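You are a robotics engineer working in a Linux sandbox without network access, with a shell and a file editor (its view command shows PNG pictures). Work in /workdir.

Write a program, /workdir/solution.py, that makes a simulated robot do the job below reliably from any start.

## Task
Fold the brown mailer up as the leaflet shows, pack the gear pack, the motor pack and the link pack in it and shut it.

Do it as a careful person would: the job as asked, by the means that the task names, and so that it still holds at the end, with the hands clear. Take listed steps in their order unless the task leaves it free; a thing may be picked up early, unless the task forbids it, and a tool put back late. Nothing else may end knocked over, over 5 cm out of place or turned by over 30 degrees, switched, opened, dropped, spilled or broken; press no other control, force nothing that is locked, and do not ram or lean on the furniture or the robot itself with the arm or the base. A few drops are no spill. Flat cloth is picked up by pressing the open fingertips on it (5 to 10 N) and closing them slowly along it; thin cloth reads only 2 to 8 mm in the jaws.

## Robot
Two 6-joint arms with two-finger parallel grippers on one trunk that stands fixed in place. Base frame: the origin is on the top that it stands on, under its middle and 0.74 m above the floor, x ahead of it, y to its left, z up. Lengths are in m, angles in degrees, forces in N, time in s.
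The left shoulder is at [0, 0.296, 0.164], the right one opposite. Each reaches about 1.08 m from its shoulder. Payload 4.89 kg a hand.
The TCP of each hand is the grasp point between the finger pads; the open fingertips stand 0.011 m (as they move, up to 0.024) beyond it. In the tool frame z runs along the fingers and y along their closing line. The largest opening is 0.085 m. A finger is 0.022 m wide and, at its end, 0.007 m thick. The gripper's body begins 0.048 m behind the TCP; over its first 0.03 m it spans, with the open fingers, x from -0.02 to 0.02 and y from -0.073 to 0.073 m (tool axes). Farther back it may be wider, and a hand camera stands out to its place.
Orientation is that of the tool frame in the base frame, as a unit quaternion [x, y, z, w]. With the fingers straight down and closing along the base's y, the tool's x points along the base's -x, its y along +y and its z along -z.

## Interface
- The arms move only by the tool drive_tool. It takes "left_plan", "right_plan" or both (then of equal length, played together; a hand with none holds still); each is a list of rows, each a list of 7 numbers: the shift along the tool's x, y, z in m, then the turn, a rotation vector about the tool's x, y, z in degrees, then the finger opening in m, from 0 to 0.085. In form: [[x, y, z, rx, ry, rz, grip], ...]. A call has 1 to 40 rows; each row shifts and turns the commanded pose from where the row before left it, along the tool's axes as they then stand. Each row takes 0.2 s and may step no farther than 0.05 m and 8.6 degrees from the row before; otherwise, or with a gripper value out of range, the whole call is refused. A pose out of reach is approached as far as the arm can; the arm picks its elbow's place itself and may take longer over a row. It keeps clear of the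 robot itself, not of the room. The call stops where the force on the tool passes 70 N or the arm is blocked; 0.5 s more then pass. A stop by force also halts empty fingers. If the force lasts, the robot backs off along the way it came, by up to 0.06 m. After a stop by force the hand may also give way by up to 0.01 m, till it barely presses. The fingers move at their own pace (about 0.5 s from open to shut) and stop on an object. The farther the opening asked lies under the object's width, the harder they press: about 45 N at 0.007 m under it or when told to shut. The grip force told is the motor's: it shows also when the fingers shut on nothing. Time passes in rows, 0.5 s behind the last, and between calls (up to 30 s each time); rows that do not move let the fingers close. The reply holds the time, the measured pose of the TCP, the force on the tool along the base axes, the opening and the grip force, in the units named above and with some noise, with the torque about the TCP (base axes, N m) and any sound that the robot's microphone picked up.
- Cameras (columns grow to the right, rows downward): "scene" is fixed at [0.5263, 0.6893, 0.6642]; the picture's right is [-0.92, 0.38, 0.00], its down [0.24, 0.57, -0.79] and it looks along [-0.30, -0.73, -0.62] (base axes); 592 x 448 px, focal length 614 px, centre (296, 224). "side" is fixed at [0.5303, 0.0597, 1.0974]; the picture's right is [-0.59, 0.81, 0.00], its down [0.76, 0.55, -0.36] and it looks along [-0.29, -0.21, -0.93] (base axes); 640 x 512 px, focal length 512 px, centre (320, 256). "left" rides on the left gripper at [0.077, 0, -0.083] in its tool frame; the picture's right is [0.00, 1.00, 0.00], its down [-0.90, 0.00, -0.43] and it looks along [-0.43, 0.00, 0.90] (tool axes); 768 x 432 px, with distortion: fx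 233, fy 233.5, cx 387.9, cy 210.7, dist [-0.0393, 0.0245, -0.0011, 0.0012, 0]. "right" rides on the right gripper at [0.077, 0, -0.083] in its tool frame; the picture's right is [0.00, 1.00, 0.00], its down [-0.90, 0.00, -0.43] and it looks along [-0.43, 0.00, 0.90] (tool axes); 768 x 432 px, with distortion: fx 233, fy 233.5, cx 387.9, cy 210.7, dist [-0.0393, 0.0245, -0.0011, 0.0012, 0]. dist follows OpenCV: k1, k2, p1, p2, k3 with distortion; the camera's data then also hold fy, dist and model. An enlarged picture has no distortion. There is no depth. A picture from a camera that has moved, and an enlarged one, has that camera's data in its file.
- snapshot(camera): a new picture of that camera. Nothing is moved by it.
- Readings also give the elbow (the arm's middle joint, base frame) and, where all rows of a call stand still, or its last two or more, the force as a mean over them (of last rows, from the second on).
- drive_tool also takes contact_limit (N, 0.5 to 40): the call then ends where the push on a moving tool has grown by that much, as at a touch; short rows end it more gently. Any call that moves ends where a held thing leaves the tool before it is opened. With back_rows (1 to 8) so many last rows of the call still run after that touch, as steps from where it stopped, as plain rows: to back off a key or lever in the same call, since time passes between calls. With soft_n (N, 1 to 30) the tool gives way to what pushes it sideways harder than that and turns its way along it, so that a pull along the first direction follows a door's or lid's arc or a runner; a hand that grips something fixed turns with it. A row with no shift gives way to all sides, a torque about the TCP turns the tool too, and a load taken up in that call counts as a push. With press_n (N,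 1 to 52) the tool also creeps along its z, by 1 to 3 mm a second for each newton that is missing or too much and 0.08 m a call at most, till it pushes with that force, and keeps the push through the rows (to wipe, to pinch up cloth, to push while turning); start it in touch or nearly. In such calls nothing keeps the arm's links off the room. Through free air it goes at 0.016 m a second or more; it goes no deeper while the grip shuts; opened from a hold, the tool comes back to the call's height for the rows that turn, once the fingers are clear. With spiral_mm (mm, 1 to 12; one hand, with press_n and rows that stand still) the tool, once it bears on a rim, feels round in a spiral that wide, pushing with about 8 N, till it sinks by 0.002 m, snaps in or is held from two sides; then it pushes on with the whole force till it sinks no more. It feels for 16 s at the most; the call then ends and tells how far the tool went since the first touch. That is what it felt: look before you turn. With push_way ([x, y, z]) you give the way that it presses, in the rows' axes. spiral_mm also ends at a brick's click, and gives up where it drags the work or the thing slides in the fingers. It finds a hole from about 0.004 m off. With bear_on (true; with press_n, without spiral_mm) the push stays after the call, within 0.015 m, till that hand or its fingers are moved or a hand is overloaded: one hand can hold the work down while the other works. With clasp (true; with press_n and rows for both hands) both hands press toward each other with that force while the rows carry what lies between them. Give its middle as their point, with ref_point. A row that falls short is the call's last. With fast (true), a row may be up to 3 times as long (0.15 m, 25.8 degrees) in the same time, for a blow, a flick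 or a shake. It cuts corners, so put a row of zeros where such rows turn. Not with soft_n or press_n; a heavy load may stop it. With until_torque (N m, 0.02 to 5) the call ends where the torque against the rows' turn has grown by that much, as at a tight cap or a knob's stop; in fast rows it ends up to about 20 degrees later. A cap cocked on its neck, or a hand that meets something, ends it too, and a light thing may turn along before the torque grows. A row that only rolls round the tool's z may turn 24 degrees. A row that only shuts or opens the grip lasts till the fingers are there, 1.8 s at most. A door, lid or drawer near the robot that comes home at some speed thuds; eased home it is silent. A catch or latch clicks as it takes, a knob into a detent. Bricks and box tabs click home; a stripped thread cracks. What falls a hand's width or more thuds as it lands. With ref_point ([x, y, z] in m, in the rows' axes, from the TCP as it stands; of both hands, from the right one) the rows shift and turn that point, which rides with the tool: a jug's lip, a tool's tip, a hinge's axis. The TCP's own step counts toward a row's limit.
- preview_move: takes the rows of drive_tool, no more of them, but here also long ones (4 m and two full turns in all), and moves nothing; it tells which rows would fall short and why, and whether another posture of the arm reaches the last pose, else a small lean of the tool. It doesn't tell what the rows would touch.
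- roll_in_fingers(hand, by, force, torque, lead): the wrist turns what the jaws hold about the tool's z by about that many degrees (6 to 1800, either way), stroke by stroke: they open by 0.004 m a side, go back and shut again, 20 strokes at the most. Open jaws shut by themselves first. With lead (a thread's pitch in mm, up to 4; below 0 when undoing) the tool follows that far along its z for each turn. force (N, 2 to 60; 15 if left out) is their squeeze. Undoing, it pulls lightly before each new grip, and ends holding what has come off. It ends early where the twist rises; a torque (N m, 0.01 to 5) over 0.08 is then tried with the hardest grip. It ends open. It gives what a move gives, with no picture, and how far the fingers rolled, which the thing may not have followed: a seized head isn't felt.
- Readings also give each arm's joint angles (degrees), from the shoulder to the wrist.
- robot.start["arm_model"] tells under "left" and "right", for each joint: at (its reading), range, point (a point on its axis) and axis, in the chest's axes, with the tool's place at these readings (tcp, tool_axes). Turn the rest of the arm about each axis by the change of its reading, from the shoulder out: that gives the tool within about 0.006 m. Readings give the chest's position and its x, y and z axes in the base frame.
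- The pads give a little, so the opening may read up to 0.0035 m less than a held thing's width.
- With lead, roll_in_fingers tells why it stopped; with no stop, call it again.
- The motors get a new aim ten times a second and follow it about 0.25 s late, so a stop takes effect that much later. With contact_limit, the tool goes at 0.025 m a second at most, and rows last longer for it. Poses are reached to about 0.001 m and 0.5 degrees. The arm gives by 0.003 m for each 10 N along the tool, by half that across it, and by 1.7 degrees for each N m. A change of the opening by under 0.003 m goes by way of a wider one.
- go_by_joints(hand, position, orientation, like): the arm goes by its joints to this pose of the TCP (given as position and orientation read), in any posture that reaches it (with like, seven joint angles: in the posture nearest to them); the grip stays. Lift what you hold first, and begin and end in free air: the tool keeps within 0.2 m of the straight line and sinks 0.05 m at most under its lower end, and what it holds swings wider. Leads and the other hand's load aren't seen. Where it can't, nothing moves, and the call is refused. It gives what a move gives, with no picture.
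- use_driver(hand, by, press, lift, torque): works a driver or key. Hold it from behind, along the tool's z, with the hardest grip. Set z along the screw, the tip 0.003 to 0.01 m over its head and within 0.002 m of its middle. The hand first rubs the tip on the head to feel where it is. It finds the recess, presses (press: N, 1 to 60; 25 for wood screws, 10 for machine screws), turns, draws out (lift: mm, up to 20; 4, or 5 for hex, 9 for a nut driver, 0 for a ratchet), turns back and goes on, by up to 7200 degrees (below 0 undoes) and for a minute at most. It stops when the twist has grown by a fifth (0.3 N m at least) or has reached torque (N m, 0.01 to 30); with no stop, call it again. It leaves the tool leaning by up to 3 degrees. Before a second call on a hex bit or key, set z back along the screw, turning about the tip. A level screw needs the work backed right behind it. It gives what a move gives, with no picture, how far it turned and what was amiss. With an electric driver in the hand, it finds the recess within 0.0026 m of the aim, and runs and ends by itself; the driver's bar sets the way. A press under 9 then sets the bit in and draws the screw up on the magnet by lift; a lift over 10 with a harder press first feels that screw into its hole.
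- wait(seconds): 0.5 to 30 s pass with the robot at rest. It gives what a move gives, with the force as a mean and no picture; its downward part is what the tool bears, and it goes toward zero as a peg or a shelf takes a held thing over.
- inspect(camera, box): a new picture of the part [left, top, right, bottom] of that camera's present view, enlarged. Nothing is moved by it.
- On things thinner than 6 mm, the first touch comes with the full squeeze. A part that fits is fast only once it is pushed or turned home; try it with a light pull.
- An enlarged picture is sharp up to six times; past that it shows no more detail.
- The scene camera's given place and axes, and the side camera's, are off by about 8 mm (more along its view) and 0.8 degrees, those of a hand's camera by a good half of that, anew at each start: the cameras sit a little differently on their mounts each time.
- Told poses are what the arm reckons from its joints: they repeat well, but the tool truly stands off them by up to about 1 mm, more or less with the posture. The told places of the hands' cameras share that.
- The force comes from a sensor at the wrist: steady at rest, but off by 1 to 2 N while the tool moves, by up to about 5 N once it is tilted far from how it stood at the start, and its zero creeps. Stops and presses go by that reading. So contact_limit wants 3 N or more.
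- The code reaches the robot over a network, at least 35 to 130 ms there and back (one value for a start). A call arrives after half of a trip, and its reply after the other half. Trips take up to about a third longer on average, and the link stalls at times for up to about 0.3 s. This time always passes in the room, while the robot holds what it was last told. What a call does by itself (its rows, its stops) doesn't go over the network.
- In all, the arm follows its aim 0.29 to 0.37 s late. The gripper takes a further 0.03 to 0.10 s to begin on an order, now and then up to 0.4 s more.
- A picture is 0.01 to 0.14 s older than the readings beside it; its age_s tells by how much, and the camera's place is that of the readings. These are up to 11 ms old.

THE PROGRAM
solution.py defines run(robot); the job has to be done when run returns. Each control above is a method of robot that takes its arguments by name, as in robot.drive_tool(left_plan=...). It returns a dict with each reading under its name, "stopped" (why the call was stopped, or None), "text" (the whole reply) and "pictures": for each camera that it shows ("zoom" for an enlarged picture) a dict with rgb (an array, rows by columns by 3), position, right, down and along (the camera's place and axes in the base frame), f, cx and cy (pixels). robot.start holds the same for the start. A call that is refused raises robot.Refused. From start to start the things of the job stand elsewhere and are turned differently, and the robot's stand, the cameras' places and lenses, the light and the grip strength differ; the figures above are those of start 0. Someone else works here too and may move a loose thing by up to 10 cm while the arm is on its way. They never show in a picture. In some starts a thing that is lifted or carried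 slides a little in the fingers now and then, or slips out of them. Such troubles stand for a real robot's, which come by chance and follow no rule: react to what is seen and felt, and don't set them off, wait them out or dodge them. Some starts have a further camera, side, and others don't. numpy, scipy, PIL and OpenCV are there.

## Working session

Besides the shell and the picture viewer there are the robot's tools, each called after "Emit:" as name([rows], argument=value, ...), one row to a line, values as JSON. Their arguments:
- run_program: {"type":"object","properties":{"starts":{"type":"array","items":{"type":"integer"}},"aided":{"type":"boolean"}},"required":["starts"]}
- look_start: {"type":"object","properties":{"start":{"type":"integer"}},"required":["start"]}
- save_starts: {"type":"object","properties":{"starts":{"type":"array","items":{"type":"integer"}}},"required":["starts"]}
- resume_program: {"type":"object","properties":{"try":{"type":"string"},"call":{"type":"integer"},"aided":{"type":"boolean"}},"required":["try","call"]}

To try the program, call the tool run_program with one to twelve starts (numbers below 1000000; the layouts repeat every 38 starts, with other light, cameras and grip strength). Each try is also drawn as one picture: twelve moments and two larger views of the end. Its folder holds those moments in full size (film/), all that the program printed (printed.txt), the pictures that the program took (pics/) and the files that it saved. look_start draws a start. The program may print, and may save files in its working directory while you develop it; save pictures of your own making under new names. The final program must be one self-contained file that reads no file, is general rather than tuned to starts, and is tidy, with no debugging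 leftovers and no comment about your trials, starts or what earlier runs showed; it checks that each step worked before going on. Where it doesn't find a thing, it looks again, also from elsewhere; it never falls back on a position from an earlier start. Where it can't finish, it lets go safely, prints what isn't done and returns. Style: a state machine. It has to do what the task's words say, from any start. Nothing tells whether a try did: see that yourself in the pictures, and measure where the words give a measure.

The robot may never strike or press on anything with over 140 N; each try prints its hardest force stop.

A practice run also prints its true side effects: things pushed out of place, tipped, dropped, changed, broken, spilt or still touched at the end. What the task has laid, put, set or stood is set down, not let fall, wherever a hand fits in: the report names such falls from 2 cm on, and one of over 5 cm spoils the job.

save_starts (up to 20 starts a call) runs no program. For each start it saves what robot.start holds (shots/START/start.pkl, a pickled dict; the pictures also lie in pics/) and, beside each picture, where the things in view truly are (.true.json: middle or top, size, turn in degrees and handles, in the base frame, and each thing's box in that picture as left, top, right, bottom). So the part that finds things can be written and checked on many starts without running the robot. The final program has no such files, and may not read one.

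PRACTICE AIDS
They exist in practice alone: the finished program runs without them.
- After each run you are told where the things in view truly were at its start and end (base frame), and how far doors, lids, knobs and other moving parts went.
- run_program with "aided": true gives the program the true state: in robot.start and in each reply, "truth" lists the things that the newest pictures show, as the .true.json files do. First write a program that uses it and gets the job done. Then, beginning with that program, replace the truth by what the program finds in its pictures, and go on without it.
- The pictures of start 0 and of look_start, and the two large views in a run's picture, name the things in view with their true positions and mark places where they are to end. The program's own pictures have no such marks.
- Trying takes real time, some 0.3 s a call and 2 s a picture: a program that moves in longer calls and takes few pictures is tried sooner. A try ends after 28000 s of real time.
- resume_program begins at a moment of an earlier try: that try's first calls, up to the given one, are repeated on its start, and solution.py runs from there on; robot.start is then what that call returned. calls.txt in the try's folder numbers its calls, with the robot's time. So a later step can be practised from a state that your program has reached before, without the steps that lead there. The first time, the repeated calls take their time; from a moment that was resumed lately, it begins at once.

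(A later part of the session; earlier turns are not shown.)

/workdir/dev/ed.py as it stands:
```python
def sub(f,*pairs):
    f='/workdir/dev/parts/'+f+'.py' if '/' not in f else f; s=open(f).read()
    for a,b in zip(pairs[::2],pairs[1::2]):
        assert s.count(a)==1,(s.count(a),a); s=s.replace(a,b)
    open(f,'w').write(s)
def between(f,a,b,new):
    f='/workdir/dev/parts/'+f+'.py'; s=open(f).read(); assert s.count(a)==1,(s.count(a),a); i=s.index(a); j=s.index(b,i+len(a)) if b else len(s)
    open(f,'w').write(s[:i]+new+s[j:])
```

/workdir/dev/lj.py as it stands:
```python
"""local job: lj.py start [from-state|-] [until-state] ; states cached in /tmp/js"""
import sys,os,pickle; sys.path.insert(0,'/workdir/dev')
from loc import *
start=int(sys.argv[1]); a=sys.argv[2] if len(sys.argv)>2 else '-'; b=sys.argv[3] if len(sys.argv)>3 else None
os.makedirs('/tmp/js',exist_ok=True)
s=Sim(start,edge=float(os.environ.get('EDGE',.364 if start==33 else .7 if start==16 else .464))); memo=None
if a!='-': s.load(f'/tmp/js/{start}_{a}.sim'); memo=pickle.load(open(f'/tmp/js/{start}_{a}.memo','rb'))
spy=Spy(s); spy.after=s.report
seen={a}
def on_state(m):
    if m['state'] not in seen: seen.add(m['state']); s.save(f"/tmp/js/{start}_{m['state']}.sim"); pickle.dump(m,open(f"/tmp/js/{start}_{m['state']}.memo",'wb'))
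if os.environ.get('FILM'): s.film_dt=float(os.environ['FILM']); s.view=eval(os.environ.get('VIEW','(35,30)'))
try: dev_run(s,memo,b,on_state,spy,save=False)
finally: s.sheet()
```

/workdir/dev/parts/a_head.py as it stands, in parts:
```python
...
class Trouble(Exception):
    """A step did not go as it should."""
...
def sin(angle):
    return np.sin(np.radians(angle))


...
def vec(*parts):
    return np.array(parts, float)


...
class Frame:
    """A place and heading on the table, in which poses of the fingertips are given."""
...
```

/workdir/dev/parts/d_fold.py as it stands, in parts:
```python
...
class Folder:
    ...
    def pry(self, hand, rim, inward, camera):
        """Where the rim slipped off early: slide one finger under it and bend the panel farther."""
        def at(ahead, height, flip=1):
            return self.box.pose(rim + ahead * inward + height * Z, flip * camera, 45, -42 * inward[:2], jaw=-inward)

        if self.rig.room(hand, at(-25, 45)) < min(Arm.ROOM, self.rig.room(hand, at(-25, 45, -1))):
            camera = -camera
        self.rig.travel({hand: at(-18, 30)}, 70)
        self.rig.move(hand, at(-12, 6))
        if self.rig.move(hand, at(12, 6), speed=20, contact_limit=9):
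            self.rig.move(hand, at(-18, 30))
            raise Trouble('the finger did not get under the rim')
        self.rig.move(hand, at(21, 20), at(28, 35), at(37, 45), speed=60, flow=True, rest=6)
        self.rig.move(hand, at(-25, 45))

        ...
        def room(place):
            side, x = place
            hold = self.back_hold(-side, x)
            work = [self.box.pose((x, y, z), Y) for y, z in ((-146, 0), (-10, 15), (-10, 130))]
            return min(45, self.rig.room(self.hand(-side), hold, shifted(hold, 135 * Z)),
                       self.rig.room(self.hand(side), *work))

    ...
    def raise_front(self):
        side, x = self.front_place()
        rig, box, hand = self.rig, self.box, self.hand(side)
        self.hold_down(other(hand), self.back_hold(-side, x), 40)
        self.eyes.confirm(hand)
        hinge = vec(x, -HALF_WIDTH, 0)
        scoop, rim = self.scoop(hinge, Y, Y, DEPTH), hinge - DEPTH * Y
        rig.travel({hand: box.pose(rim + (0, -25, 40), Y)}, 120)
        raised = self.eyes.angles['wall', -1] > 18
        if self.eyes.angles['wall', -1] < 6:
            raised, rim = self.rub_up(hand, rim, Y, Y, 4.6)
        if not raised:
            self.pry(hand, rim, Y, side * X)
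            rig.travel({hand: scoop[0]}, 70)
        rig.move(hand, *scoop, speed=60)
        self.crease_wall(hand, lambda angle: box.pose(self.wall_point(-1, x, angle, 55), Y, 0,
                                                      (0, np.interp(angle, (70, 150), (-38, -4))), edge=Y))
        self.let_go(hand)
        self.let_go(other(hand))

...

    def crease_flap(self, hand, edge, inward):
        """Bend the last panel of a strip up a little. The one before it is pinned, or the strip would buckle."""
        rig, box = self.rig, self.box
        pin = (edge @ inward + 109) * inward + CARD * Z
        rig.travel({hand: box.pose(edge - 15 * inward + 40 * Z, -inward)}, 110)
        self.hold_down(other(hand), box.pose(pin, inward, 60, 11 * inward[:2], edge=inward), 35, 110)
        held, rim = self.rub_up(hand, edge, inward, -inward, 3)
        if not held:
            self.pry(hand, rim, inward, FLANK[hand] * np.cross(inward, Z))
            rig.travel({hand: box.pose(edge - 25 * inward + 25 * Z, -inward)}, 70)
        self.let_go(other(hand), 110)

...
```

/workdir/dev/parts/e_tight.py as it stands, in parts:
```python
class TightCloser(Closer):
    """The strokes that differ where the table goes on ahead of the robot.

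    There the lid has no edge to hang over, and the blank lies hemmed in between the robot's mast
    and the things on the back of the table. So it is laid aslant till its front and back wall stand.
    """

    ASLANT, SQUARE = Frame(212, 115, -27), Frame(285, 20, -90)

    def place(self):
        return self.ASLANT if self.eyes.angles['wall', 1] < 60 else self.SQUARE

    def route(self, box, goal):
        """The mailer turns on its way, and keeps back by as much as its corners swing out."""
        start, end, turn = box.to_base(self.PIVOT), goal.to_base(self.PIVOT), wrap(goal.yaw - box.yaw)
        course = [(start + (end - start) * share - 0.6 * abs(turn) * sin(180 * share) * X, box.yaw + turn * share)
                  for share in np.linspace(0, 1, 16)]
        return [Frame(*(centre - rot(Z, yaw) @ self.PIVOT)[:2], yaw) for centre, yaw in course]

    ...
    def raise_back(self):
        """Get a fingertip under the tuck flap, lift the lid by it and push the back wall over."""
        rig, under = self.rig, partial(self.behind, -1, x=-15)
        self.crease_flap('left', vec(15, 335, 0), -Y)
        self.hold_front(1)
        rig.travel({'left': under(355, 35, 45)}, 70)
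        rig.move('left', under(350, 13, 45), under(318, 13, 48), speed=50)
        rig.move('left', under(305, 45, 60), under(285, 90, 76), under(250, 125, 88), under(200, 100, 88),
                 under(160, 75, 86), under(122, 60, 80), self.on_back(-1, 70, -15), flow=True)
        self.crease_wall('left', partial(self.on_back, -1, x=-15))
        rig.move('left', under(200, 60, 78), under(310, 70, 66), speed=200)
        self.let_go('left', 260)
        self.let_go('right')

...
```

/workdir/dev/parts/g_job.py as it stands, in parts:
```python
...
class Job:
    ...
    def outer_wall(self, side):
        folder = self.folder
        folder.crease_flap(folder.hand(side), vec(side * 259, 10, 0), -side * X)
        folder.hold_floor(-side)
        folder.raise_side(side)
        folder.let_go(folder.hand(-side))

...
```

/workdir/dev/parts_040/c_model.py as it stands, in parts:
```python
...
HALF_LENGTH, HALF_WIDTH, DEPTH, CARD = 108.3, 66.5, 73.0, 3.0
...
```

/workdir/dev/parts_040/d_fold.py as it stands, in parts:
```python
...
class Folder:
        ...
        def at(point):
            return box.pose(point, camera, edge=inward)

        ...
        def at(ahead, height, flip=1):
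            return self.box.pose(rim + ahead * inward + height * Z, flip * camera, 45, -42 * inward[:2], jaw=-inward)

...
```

```bash
cd /workdir && cat > /tmp/ed3.py <<'E'
from ed import *
sub('d_fold','''        if self.eyes.angles['wall', -1] < 6:
''','''        if not raised:
''','''            camera = -camera
''','''            camera = -camera
        if self.rig.room(hand, at(-25, 45)) < 0:
            raise Trouble('the rim slipped off the fingertip')
''','def crease_flap(self, hand, edge, inward):','def crease_flap(self, hand, edge, inward, pin):','''        pin = (edge @ inward + 109) * inward + CARD * Z
''','')
sub('g_job','vec(side * 259, 10, 0), -side * X)','vec(side * 259, 10, 0), -side * X, (side * 150, 0, CARD))')
sub('e_tight',"vec(15, 335, 0), -Y)","vec(0, 335, 0), -Y, (50, 210, CARD))","0.6 * abs(turn) * sin(180 * share) * X","0.6 * abs(turn) * sin(180 * share ** 0.5) * X","Frame(285, 20, -90)","Frame(300, 10, -90)")
E
PYTHONPATH=dev python3 /tmp/ed3.py;  time python3 dev/lj.py 16 FRONT_WALL > /tmp/l.txt 2>&1; sed -n '/haul/,$p' /tmp/l.txt | sed 's/^Trouble with raising the front/trouble/' | W=150 dev/flt | grep -vE '^[0-9]+ [0-9]+s (rub_up|hold_down|let_go|pick|set_down|roll_side|seat_side|fold_ear|raise_side|crease_wall).*\| [a-zA-Z]'
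```

```text
38 73s haul L(-79.0,306.7,2.7) F(2,-2,14) w61 R(116.6,156.9,3.5) F(-1,-2,15) w60   | brown(151,64,2,-58,0)
    pk 19.9 30.1 l.pada|lid 10.5, l.padb|lid 6.8, l.padb|r.lid wing 0.4, r.pada|r.outer wall 7.5, r.padb|r.outer wall 8.2, r.padb|r.back ear 9.5, tuck flap|leaflet 10.4, l.padb|tuck flap 8.5, r.pada|r.back ear 4.7, r.padb|r.lid wing 6.3, l.pada|tuck flap 8.3, r.padb|lid 2.5  
    pk 11.1 1.0 tuck flap|leaflet 7.5, r.padb|lid 0.4, l.padb|tuck flap 6.4, r.padb|r.lid wing 1.0, r.pada|r.back ear 1.9  
40 75s _settle L(-78.7,307.5,131.7) F(0,0,0) w60   | 
    pk 1.4 0.8 tuck flap|leaflet 2.8  
41 76s let_go R(116.7,157.3,131.5) F(0,-0,0) w60   | 
    pk 0 9.4 tuck flap|leaflet 2.1  
42 80s look_from L(-28.2,176.3,220.0) F(-0,0,0) w85 R(226.9,18.2,219.7) F(0,0,0) w85   | 
    pk 20.6 20.5 tuck flap|leaflet 1.0  
   SEE (150,63,-58.1) q=0.97 err(0.3,0.2,0.1)
45 82s hold_down R(150.4,0.4,32.7) F(-0,0,-0) w60   | 
    pk 0 14.5 tuck flap|leaflet 0.5  
46 82s hold_down R(150.3,0.4,4.7) F(-0,0,-0) w60   | 
    pk 0 4.1 tuck flap|leaflet 0.5  
47 84s hold_down R(150.3,0.4,3.5) F(0,0,14) w60   | 
    pk 0 14.2 tuck flap|leaflet 0.4, r.pada|r.outer wall 1.9, r.padb|r.outer wall 1.8  
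50 89s hold_down L(60.0,230.2,3.5) F(-0,0,14) w60   | 
    pk 14.2 14.2 tuck flap|leaflet 1.4, r.pada|r.outer wall 1.9, r.padb|r.outer wall 1.8, l.pada|lid 2.0, l.padb|lid 1.5, l.padb|r.lid wing 0.9  
51 94s haul L(50.1,237.4,3.5) F(4,-5,15) w60 R(149.9,12.7,3.5) F(-2,-0,15) w60   | brown(209,110,2,-30,0)
    pk 19.1 17.4 tuck flap|leaflet 1.4, l.pada|lid 5.9, l.padb|lid 7.2, l.padb|r.lid wing 0.6, r.pada|r.outer wall 5.7, r.padb|r.outer wall 5.5  
   SEE (209,110,-29.7) q=0.96 err(0.2,-0.3,-0.0)
trouble wall: the rim slipped off the fingertip
   SEE (210,111,-29.1) q=0.96 err(0.2,-0.5,-0.0) FW=25/26 RFE=-0/-0 LFE=0/-0
== FRONT_WALL 86
   SEE (210,111,-29.1) q=0.96 err(0.2,-0.5,-0.0)
86 140s raise_front R(88.2,-111.7,34.3) F(0,-1,-1) w0   | FW=49
    pk 36.8 6.7 l.padb|base 9.2, l.pada|back wall 9.3, r.padb|front wall 1.3, r.pada|front wall 0.4   WARN {'r.w2-sh': 17}
   SEE (210,112,-28.9) q=0.95 err(0.1,-0.3,-0.0) FW=91/93 RFE=-38/-38 LFE=-47/-48
== BACK_WALL 102
109 182s pry L(0.6,283.1,60.2) F(-0,2,-1) w45   | TF=56
110 184s pry L(1.0,344.7,60.3) F(0,0,0) w45   | TF=27
118 201s raise_back L(14.7,91.7,50.0) F(-0,4,0) w0   | BW=68 L=11
   SEE (210,109,-28.6) q=0.84 err(0.1,-0.4,-0.1) BW=88/92 L=-42/-48 TF=7/15 RBE=-49/-48 LBE=-42/-48
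130 223s pinch R(78.1,-66.5,47.9) F(-0,0,-0) w2   | brown(210,109,2,-29,0) FW=90
131 225s slide R(78.1,-66.5,47.9) F(-0,-0,-0) w2   | brown(300,10,2,-90,0)
132 226s release R(78.2,-66.4,48.5) F(-0,-0,-0) w30   | FW=93
   SEE (300,10,-89.9) q=0.85 err(-0.0,0.0,-0.0) TF=7/15
== RIGHT_EARS 145
141 237s fold_ear R(116.3,-117.2,22.0) F(0,0,-0) w0   | 
    pk 28.2 8.5 l.pada|base 7.0, l.padb|base 7.0   WARN {'r.cam-clamp': 23}
   SEE (296,12,-92.4) q=0.87 err(0.2,0.1,0.0) TF=7/15 RBE=84/89 RFE=85/88
== LEFT_EARS 161
    pk 6.0 28.2 r.pada|base 7.1, r.padb|base 7.1, l.pada|l.front ear 0.9, l.padb|l.front ear 2.6   WARN {'l.w2-upper': 23}
    pk 5.9 28.2 r.pada|base 7.0, r.padb|base 7.1, l.padb|l.front ear 2.0   WARN {'l.w2-upper': 24}
166 306s look_from L(-167.6,-17.4,220.0) F(-0,0,0) w85 R(179.7,-3.5,220.0) F(-0,0,0) w85   | LFE=88
   SEE (296,12,-92.4) q=0.89 err(-0.0,0.1,-0.1) TF=7/15 RBE=83/89 LBE=85/85 LFE=85/88
== LEFT_OUTER 177
184 333s pry L(-206.7,10.2,60.3) F(-0,0,-0) w45   | LWT=10 LIW=42
185 334s pry L(-268.6,10.2,60.4) F(-0,-0,0) w45   | LFE=87 LWT=1 LIW=20
   SEE (296,10,-92.4) q=0.86 err(-0.1,0.1,-0.0) TF=7/15 RBE=82/89 LFE=85/89 LOW=46/46 LWT=5/3 LIW=21/25
== RIGHT_OUTER 206
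205 368s rub_up R(270.0,9.9,0.1) F(0,0,0) w0 TOUCH  | 
    pk 32.5 6.5 r.padb|table 3.4, l.pada|r.outer wall 8.1, l.padb|r.outer wall 8.1, r.pada|table 3.0, r.pada|r.inner wall 0.8, r.padb|r.inner wall 0.8  
211 380s pry R(255.6,9.7,21.4) F(-0,0,-0) w45   | 
    pk 32.4 4.2 l.pada|r.outer wall 8.1, l.padb|r.outer wall 8.1   WARN {'r.w2-upper': 17}
212 381s pry R(231.6,9.8,21.4) F(-0,0,-0) w45   | 
    pk 32.4 1.6 l.pada|r.outer wall 8.1, l.padb|r.outer wall 8.1   WARN {'r.w2-upper': 10}
213 384s pry R(206.7,9.9,60.3) F(0,0,-0) w45   | RWT=10 RIW=42
    pk 32.4 5.2 l.pada|r.outer wall 8.1, l.padb|r.outer wall 8.1, r.pada|r.inner wall 0.4   WARN {'r.w2-upper': 16}
214 385s pry R(268.6,9.7,60.4) F(0,-0,0) w45   | RWT=1 RIW=20
    pk 28.2 5.2 l.pada|base 7.0, l.padb|base 7.1, r.pada|r.inner wall 1.2, r.padb|r.inner wall 1.0, r.linka|r.inner wall 1.1   WARN {'r.w2-upper': 8}
    pk 28.1 5.9 l.pada|base 7.0, l.padb|base 7.0, r.linka|r.inner wall 0.5, r.pada|r.inner wall 0.6, r.padb|r.inner wall 0.4   WARN {'r.w2-upper': 22}
   SEE (295,12,-92.3) q=0.80 err(0.0,0.2,-0.0) TF=7/15 RBE=82/89 RFE=84/88 ROW=43/46 RWT=11/3 RIW=24/25 LFE=85/88 LIW=22/25
== RIGHT_INNER 235
229 413s hold_ears L(-107.1,8.6,70.7) F(-0,1,13) w61   | brown(290,12,2,-92,0) FW=91 BW=92 LFE=89 LBE=89 RFE=89
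243 434s leave_side R(105.0,19.4,22.3) F(-0,-0,0) w26   | brown(293,12,2,-93,0) RWT=90 RIW=90
245 438s look_from L(-167.4,-15.6,220.0) F(-0,-0,0) w85 R(180.4,0.8,220.0) F(-0,0,0) w85   | BW=89 LBE=86
   SEE (293,12,-92.7) q=0.79 err(0.4,0.2,0.0) TF=7/15 RBE=83/90 RFE=84/90 ROW=90/90 RWT=90/90 RIW=90/90 LFE=84/88
== LEFT_INNER 256
263 461s leave_side L(-105.0,16.1,22.3) F(0,-0,0) w26   | brown(293,12,2,-92,0) LWT=90 LIW=90
   SEE (293,12,-92.4) q=0.72 err(0.1,0.0,-0.0) TF=7/15 RBE=83/90 RFE=84/90 LBE=84/90 LFE=84/90 LOW=90/90 LWT=90/90 LIW=90/90
== GEAR 276
277 480s stow R(51.3,5.0,104.4) F(0,0,-0) w54   | gear (297,-38,110,177,14)
== LINK 292
290 498s put R(285.8,114.9,94.4) F(0,0,-0) w48   | link (396,-279,95,45,0)
302 517s stow R(-55.3,5.0,103.5) F(-0,0,-0) w47   | link (300,65,109,177,14)
== MOTOR 317
315 536s put R(362.9,97.0,94.1) F(0,0,-0) w44   | motor(375,-355,95,90,0)
327 556s stow R(-3.4,5.0,114.8) F(0,0,-0) w43   | motor(298,15,121,177,0)
== LID 342
   SEE (293,12,-92.4) q=0.72 err(0.0,0.0,-0.0) TF=7/15 RBE=83/90 RFE=84/90 LBE=83/90 LFE=84/90
339 573s pinch R(127.6,130.4,122.1) F(0,0,-1) w2   | brown(292,11,2,-92,0) gear (292,-42,11,175,0) motor(296,14,12,177,0) link (299,66,11,178,0) BW=88
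340 577s raise_lid R(127.5,34.8,146.9) F(0,0,1) w2   | brown(294,10,2,-91,0) gear (291,-48,11,174,0) motor(292,8,12,176,0) link (292,62,11,178,0) BW=9
    pk 0 6.4 r.pada|r.lid wing 32.5, r.padb|r.lid wing 30.0   WARN {'r.w2-upper': 13}
341 580s raise_lid R(184.7,59.6,192.6) F(0,-0,0) w40   | brown(294,8,2,-90,0) gear (293,-51,11,175,0) motor(293,6,12,177,0) link (291,60,11,179,0) L=8
   SEE (298,8,-90.7) q=0.70 err(0.0,4.3,-0.8) FW=85/91 L=1/8 TF=6/16 RBE=85/90 RFE=82/90 LBE=84/90 LFE=82/90
== RIGHT_WING 353
347 588s hold_lid L(-14.1,66.8,213.4) F(-0,-0,0) w14   | BW=87 L=2 TF=14
348 589s pinch L(-14.0,69.0,213.6) F(0,0,1) w2   | brown(291,9,2,-91,0) gear (292,-51,11,175,0) motor(292,6,12,176,0) link (291,61,11,178,0) BW=89 L=1
351 600s fold_wing R(64.1,13.3,156.4) F(2,-3,-1) w0   | brown(318,17,4,-90,1) gear (302,-47,12,170,1) motor(303,8,13,176,1) link (289,59,13,179,1) BW=
352 602s fold_wing R(170.9,-31.7,156.4) F(0,0,0) w0   | brown(317,15,3,-91,1) gear (300,-50,12,170,1) motor(302,6,12,175,1) link (288,57,12,179,1) BW=
353 603s release L(-8.0,43.5,215.3) F(0,-0,-0) w40   | brown(317,15,2,-91,0) gear (300,-50,11,170,0) motor(302,6,12,175,0) link (288,57,11,179,0) L=8 
   SEE (317,15,-90.8) q=0.80 err(-0.0,0.6,-0.1) TF=7/-0 RBE=84/90 RFE=82/90 RLW=91/84 LBE=84/90 LFE=82/90
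== LEFT_WING 366
360 612s hold_lid R(15.0,68.0,213.5) F(-0,-0,-0) w14   | BW=89 L=3 TF=-1
361 614s pinch R(15.0,68.0,213.6) F(-0,-0,1) w2   | BW=88
364 624s fold_wing L(-60.6,16.7,156.5) F(-2,-2,-1) w0   | brown(339,9,3,-91,1) gear (319,-47,13,178,1) motor(315,5,13,176,1) link (310,56,12,179,1) BW
365 626s fold_wing L(-168.3,-29.2,156.5) F(-0,0,0) w0   | brown(339,10,3,-91,1) gear (319,-45,12,178,1) motor(315,8,12,176,1) link (310,59,12,178,1) B
366 627s release R(10.7,45.9,215.4) F(-0,-0,-0) w40   | brown(339,10,2,-91,0) gear (319,-45,11,178,0) motor(316,8,12,176,0) link (311,59,11,178,0) L=8
   SEE (339,10,-90.7) q=0.80 err(-0.1,0.3,-0.0) TF=6/-0 RBE=84/90 RFE=82/90 RLW=89/84 LBE=83/90 LFE=83/90 LLW=89/85
== SHUT 379
Trouble with tucking the lid in: the holding hand does not bear on the card
374 636s release R(199.3,31.3,290.0) F(-0,0,0) w85   | brown(340,0,1,-93,0) gear (319,-53,11,177,0) motor(317,0,11,174,0) link (314,51,11,177,0)
376 638s release L(-112.5,4.6,77.8) F(0,-0,-0) w74   | brown(340,0,2,-93,0) motor(317,-1,12,174,0) link (313,50,11,177,0)
   SEE (340,-0,-92.6) q=0.74 err(0.1,-0.1,0.1) BW=86/91 L=16/8 TF=6/-0 RBE=82/90 RFE=83/90 RLW=89/84 LBE=82/90 LFE=83/90 LLW=89/85
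== SHUT 389
real	2m7.239s
user	2m5.034s
sys	0m1.632s
```

```bash
cd /workdir && cmp solution.py dev/final_040.py && echo same; wc -l dev/parts/*.py solution.py; awk 'length>120' dev/parts/*.py
```

```text
same
   150 dev/parts/a_head.py
   300 dev/parts/b_rig.py
    72 dev/parts/c_model.py
   348 dev/parts/c_sight.py
   367 dev/parts/d_fold.py
   109 dev/parts/e_lid.py
    69 dev/parts/e_tight.py
   245 dev/parts/f_packs.py
   250 dev/parts/g_job.py
     2 dev/parts/z_run.py
  1825 solution.py
  3737 total
        solids = [frame.to_base(panel) for frame in self.route(box, place) for panel in mailer_shape({('wall', -1): 90})]
        course = [(start + (end - start) * share - 0.6 * abs(turn) * sin(180 * share ** 0.5) * X, box.yaw + turn * share)
```

```bash
cd /workdir && cat dev/parts/e_tight.py dev/parts/e_lid.py
```

```text
class TightCloser(Closer):
    """The strokes that differ where the table goes on ahead of the robot.

    There the lid has no edge to hang over, and the blank lies hemmed in between the robot's mast
    and the things on the back of the table. So it is laid aslant till its front and back wall stand.
    """

    ASLANT, SQUARE = Frame(212, 115, -27), Frame(300, 10, -90)

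    def place(self):
        return self.ASLANT if self.eyes.angles['wall', 1] < 60 else self.SQUARE

    def route(self, box, goal):
        """The mailer turns on its way, and keeps back by as much as its corners swing out."""
        start, end, turn = box.to_base(self.PIVOT), goal.to_base(self.PIVOT), wrap(goal.yaw - box.yaw)
        course = [(start + (end - start) * share - 0.6 * abs(turn) * sin(180 * share ** 0.5) * X, box.yaw + turn * share)
                  for share in np.linspace(0, 1, 16)]
        return [Frame(*(centre - rot(Z, yaw) @ self.PIVOT)[:2], yaw) for centre, yaw in course]

    def sweep(self):
        solids = [frame.to_base(self.SPAN) for frame in self.route(self.ASLANT, self.SQUARE)]
        return [*solids, *super().sweep(), self.ASLANT.to_base(block((120, 200, 0)) + 400 * Y)]

    def haul(self):
        """Press both hands on the flat blank and slide it along its route."""
        def at(hand, box):
            return box.pose((60, 230, CARD), -Y, 60) if hand == 'left' else box.pose((150, 0, CARD), X, 60)

        route = self.route(self.box, self.place())
        for hand in reversed(HANDS):
            self.hold_down(hand, at(hand, self.box), 15)
        self.rig.drive({hand: [at(hand, box) for box in route] for hand in HANDS}, speed=45, flow=True, press_n=15)
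        self.eyes.box = route[-1]
        for hand in HANDS:
            self.let_go(hand)

    def front_place(self):
        return 1, 88

    def raise_front(self):
        for _ in range(3):
            if not self.out_of_place():
                return super().raise_front()
            self.haul()
            self.eyes.watch()
        raise Trouble('the blank does not come along with the hands')

    def raise_back(self):
        """Get a fingertip under the tuck flap, lift the lid by it and push the back wall over."""
        rig, under = self.rig, partial(self.behind, -1, x=-15)
        self.crease_flap('left', vec(0, 335, 0), -Y, (50, 210, CARD))
        self.hold_front(1)
        rig.travel({'left': under(355, 35, 45)}, 70)
        rig.move('left', under(350, 13, 45), under(318, 13, 48), speed=50)
        rig.move('left', under(305, 45, 60), under(285, 90, 76), under(250, 125, 88), under(200, 100, 88),
                 under(160, 75, 86), under(122, 60, 80), self.on_back(-1, 70, -15), flow=True)
        self.crease_wall('left', partial(self.on_back, -1, x=-15))
        rig.move('left', under(200, 60, 78), under(310, 70, 66), speed=200)
        self.let_go('left', 260)
        self.let_go('right')

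    def back_stop(self, side):
        """There is no room behind the mailer, so it is held by a side wall, with the hand clear of the lid."""
        self.hold_down(self.hand(side), self.box.pose((side * 106, 10, 76), side * X, 60, (side * 35, 0), edge=-Z), 25)

    def leave_back(self, side):
        self.let_go(self.hand(side))


# ---------------------------------------------------------------- the lid

class Closer(Folder):
    """The strokes that shut the mailer. Here the lid's angle is 0 upright and 90 level."""

    @property
    def hinge(self):
        wall = self.eyes.angles['wall', 1]
        return vec(0, HALF_WIDTH + DEPTH * cos(wall), CARD / 2 + DEPTH * sin(wall))

    @property
    def lid(self):
        return self.eyes.angles['wall', 1] + self.eyes.angles['lid'] - 90

    def raise_lid(self, side):
        """Take the lid by a wing and stand it upright."""
        rig, box, hand = self.rig, self.box, self.hand(side)

        def at(angle, grip, back=0):
            pose = box.pose(self.hinge + (side * 128, 0, 78), Z, grip, (side * 55, 0))
            return box.swung(shifted(pose, -back * pose.R[:, 2]), self.hinge, angle)

        rig.travel({hand: at(self.lid, 70, 75)}, 190)
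        rig.move(hand, at(self.lid, 70))
        self.pinch(hand, 'the wing')
        rig.move(hand, *[at(angle, 0) for angle in np.linspace(self.lid, 22, 9)], flow=True, rest=10)
        rig.move(hand, at(10, 0), at(0, 0), at(0, 40), at(0, 40, 70))

    def on_tuck(self, side, lean, lid, tuck, reach, grip):
        """The pose with the fingers astride the tuck flap, their tips `reach` from its crease."""
        crease = self.hinge + LID_LENGTH * Z
        pose = self.box.pose(crease + (side * 15, 0, reach), side * X, grip, (side * lean, 0))
        return self.box.swung(self.box.swung(pose, crease, tuck), self.hinge, lid)

    def hold_lid(self, side, lean=0, reach=10):
        """Reach down over the tuck flap, pinch it and hold the lid upright by it."""
        rig, hand, at = self.rig, self.hand(side), partial(self.on_tuck, side, lean)
        rig.travel({hand: at(self.lid, 0, 92, 85)}, 320)
        rig.move(hand, at(self.lid, 0, 42, 85))
        rig.move(hand, at(self.lid, 0, 38, 14), at(self.lid, 0, reach, 14), at(0, 0, reach, 14), speed=60)
        self.pinch(hand, 'the tuck flap')

    def fold_wing(self, side):
        rig, box, hand = self.rig, self.box, self.hand(side)

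        def at(angle, radius=50):
            point = self.hinge + (side * (97 + radius * cos(angle)), -radius * sin(angle), 82)
            pose = box.pose(point, -Y, 0, (side * 42, np.interp(angle, (0, 160), (18, -22))))
            face = box.R @ (side * sin(angle), cos(angle), 0)
            return shifted(pose, face * (1.5 + np.abs(face @ pose.R) @ (11, 7, 0)))

        rig.travel({hand: at(-25, 100)}, 190)
        rig.move(hand, at(-25))
        rig.move(hand, *map(at, np.linspace(-20, 160, 20)), speed=70, flow=True, rest=self.SETTING_ROWS)
        rig.move(hand, *map(at, np.linspace(155, 70, 8)), at(55, 100), flow=True)

    def back_stop(self, side):
        """Set a fingertip behind the back wall, so that the mailer cannot dodge the other hand."""
        rig, hand = self.rig, self.hand(side)

        def at(x, y, z):
            return self.box.pose((side * x, y, z), side * X, 0, (0, 75), edge=-Y)

        rig.move(hand, self.box.pose((side * 230, 120, 150), vec(side, -1, 0), 0, (side * 20, 35)), at(170, 110, 70),
                 speed=250, turn=90, fast=True, flow=True)
        rig.move(hand, at(0, 95, 60), speed=200)
        rig.move(hand, at(0, self.hinge[1] + 2, 60), speed=30)

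    def leave_back(self, side):
        """Bring a hand that lies nearly level out from behind the mailer."""
        rig, box, hand = self.rig, self.box, self.hand(side)
        rig.take_stock(hand)
        x, y, z = box.tip(rig.aim[hand])
        clear = shifted(rig.aim[hand], box.R @ (0, max(40, 130 - y + 70 * (self.lid < -20)), 0))
        rig.move(hand, clear, shifted(clear, box.R @ (side * 250 - x, 0, 0)), speed=200)
        rig.move(hand, box.pose((side * 280, 150, 110), side * X, 0, (0, 35)), speed=300, turn=100, fast=True)

    def fold_tuck(self, side):
        """Turn the pinched tuck flap down. It keeps enough spring to hold the lid shut."""
        rig, hand, at = self.rig, self.hand(side), partial(self.on_tuck, side, 20)
        rig.move(hand, *[at(-0.36 * tuck, tuck, 36, 0) for tuck in np.linspace(8, 116, 12)], flow=True, rest=8)
        rig.move(hand, *[at(72 - tuck, tuck, 36, 0) for tuck in np.linspace(108, 64, 7)], flow=True)
        rig.move(hand, at(8, 64, 36, 30), at(8, 64, 85, 30))

    def shut(self, side):
        """One finger pushes the lid down while the other steers the tuck flap in behind the front wall."""
        rig, box, hand = self.rig, self.box, self.hand(side)

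        def on_lid(lid, reach=92):
            return self.hinge + rot(X, lid) @ (0, 1.5, reach)

        def pushing(lid, tilt, grip, reach=92):
            return box.pose(on_lid(lid, reach), side * X, grip, (0, tilt), jaw=Y)

        def astride(lid, tuck, reach):
            span = self.hinge + rot(X, lid) @ (LID_LENGTH * Z + rot(X, tuck) @ (0, 1.5, reach)) - on_lid(lid)
            return pushing(lid, bearing(-span[1], span[2]), np.linalg.norm(span))

        rig.travel({hand: pushing(-22, 42, 74)}, 290)
        rig.move(hand, pushing(-5, 42, 74), astride(16, 64, 42), astride(26, 76, 42), astride(35, 90, 40),
                 astride(42, 105, 38), astride(50, 116, 34), astride(60, 119, 30), astride(68, 114, 26),
                 astride(74, 104, 20), speed=35, flow=True)
        rig.move(hand, *[pushing(lid, 0, 44, 98) for lid in (78, 82, 86, 90.5)], speed=30, flow=True,
                 rest=self.SETTING_ROWS)
        if self.push(hand, -Z) > 12:
            raise Trouble('the lid does not go down')
        self.let_go(hand)
```

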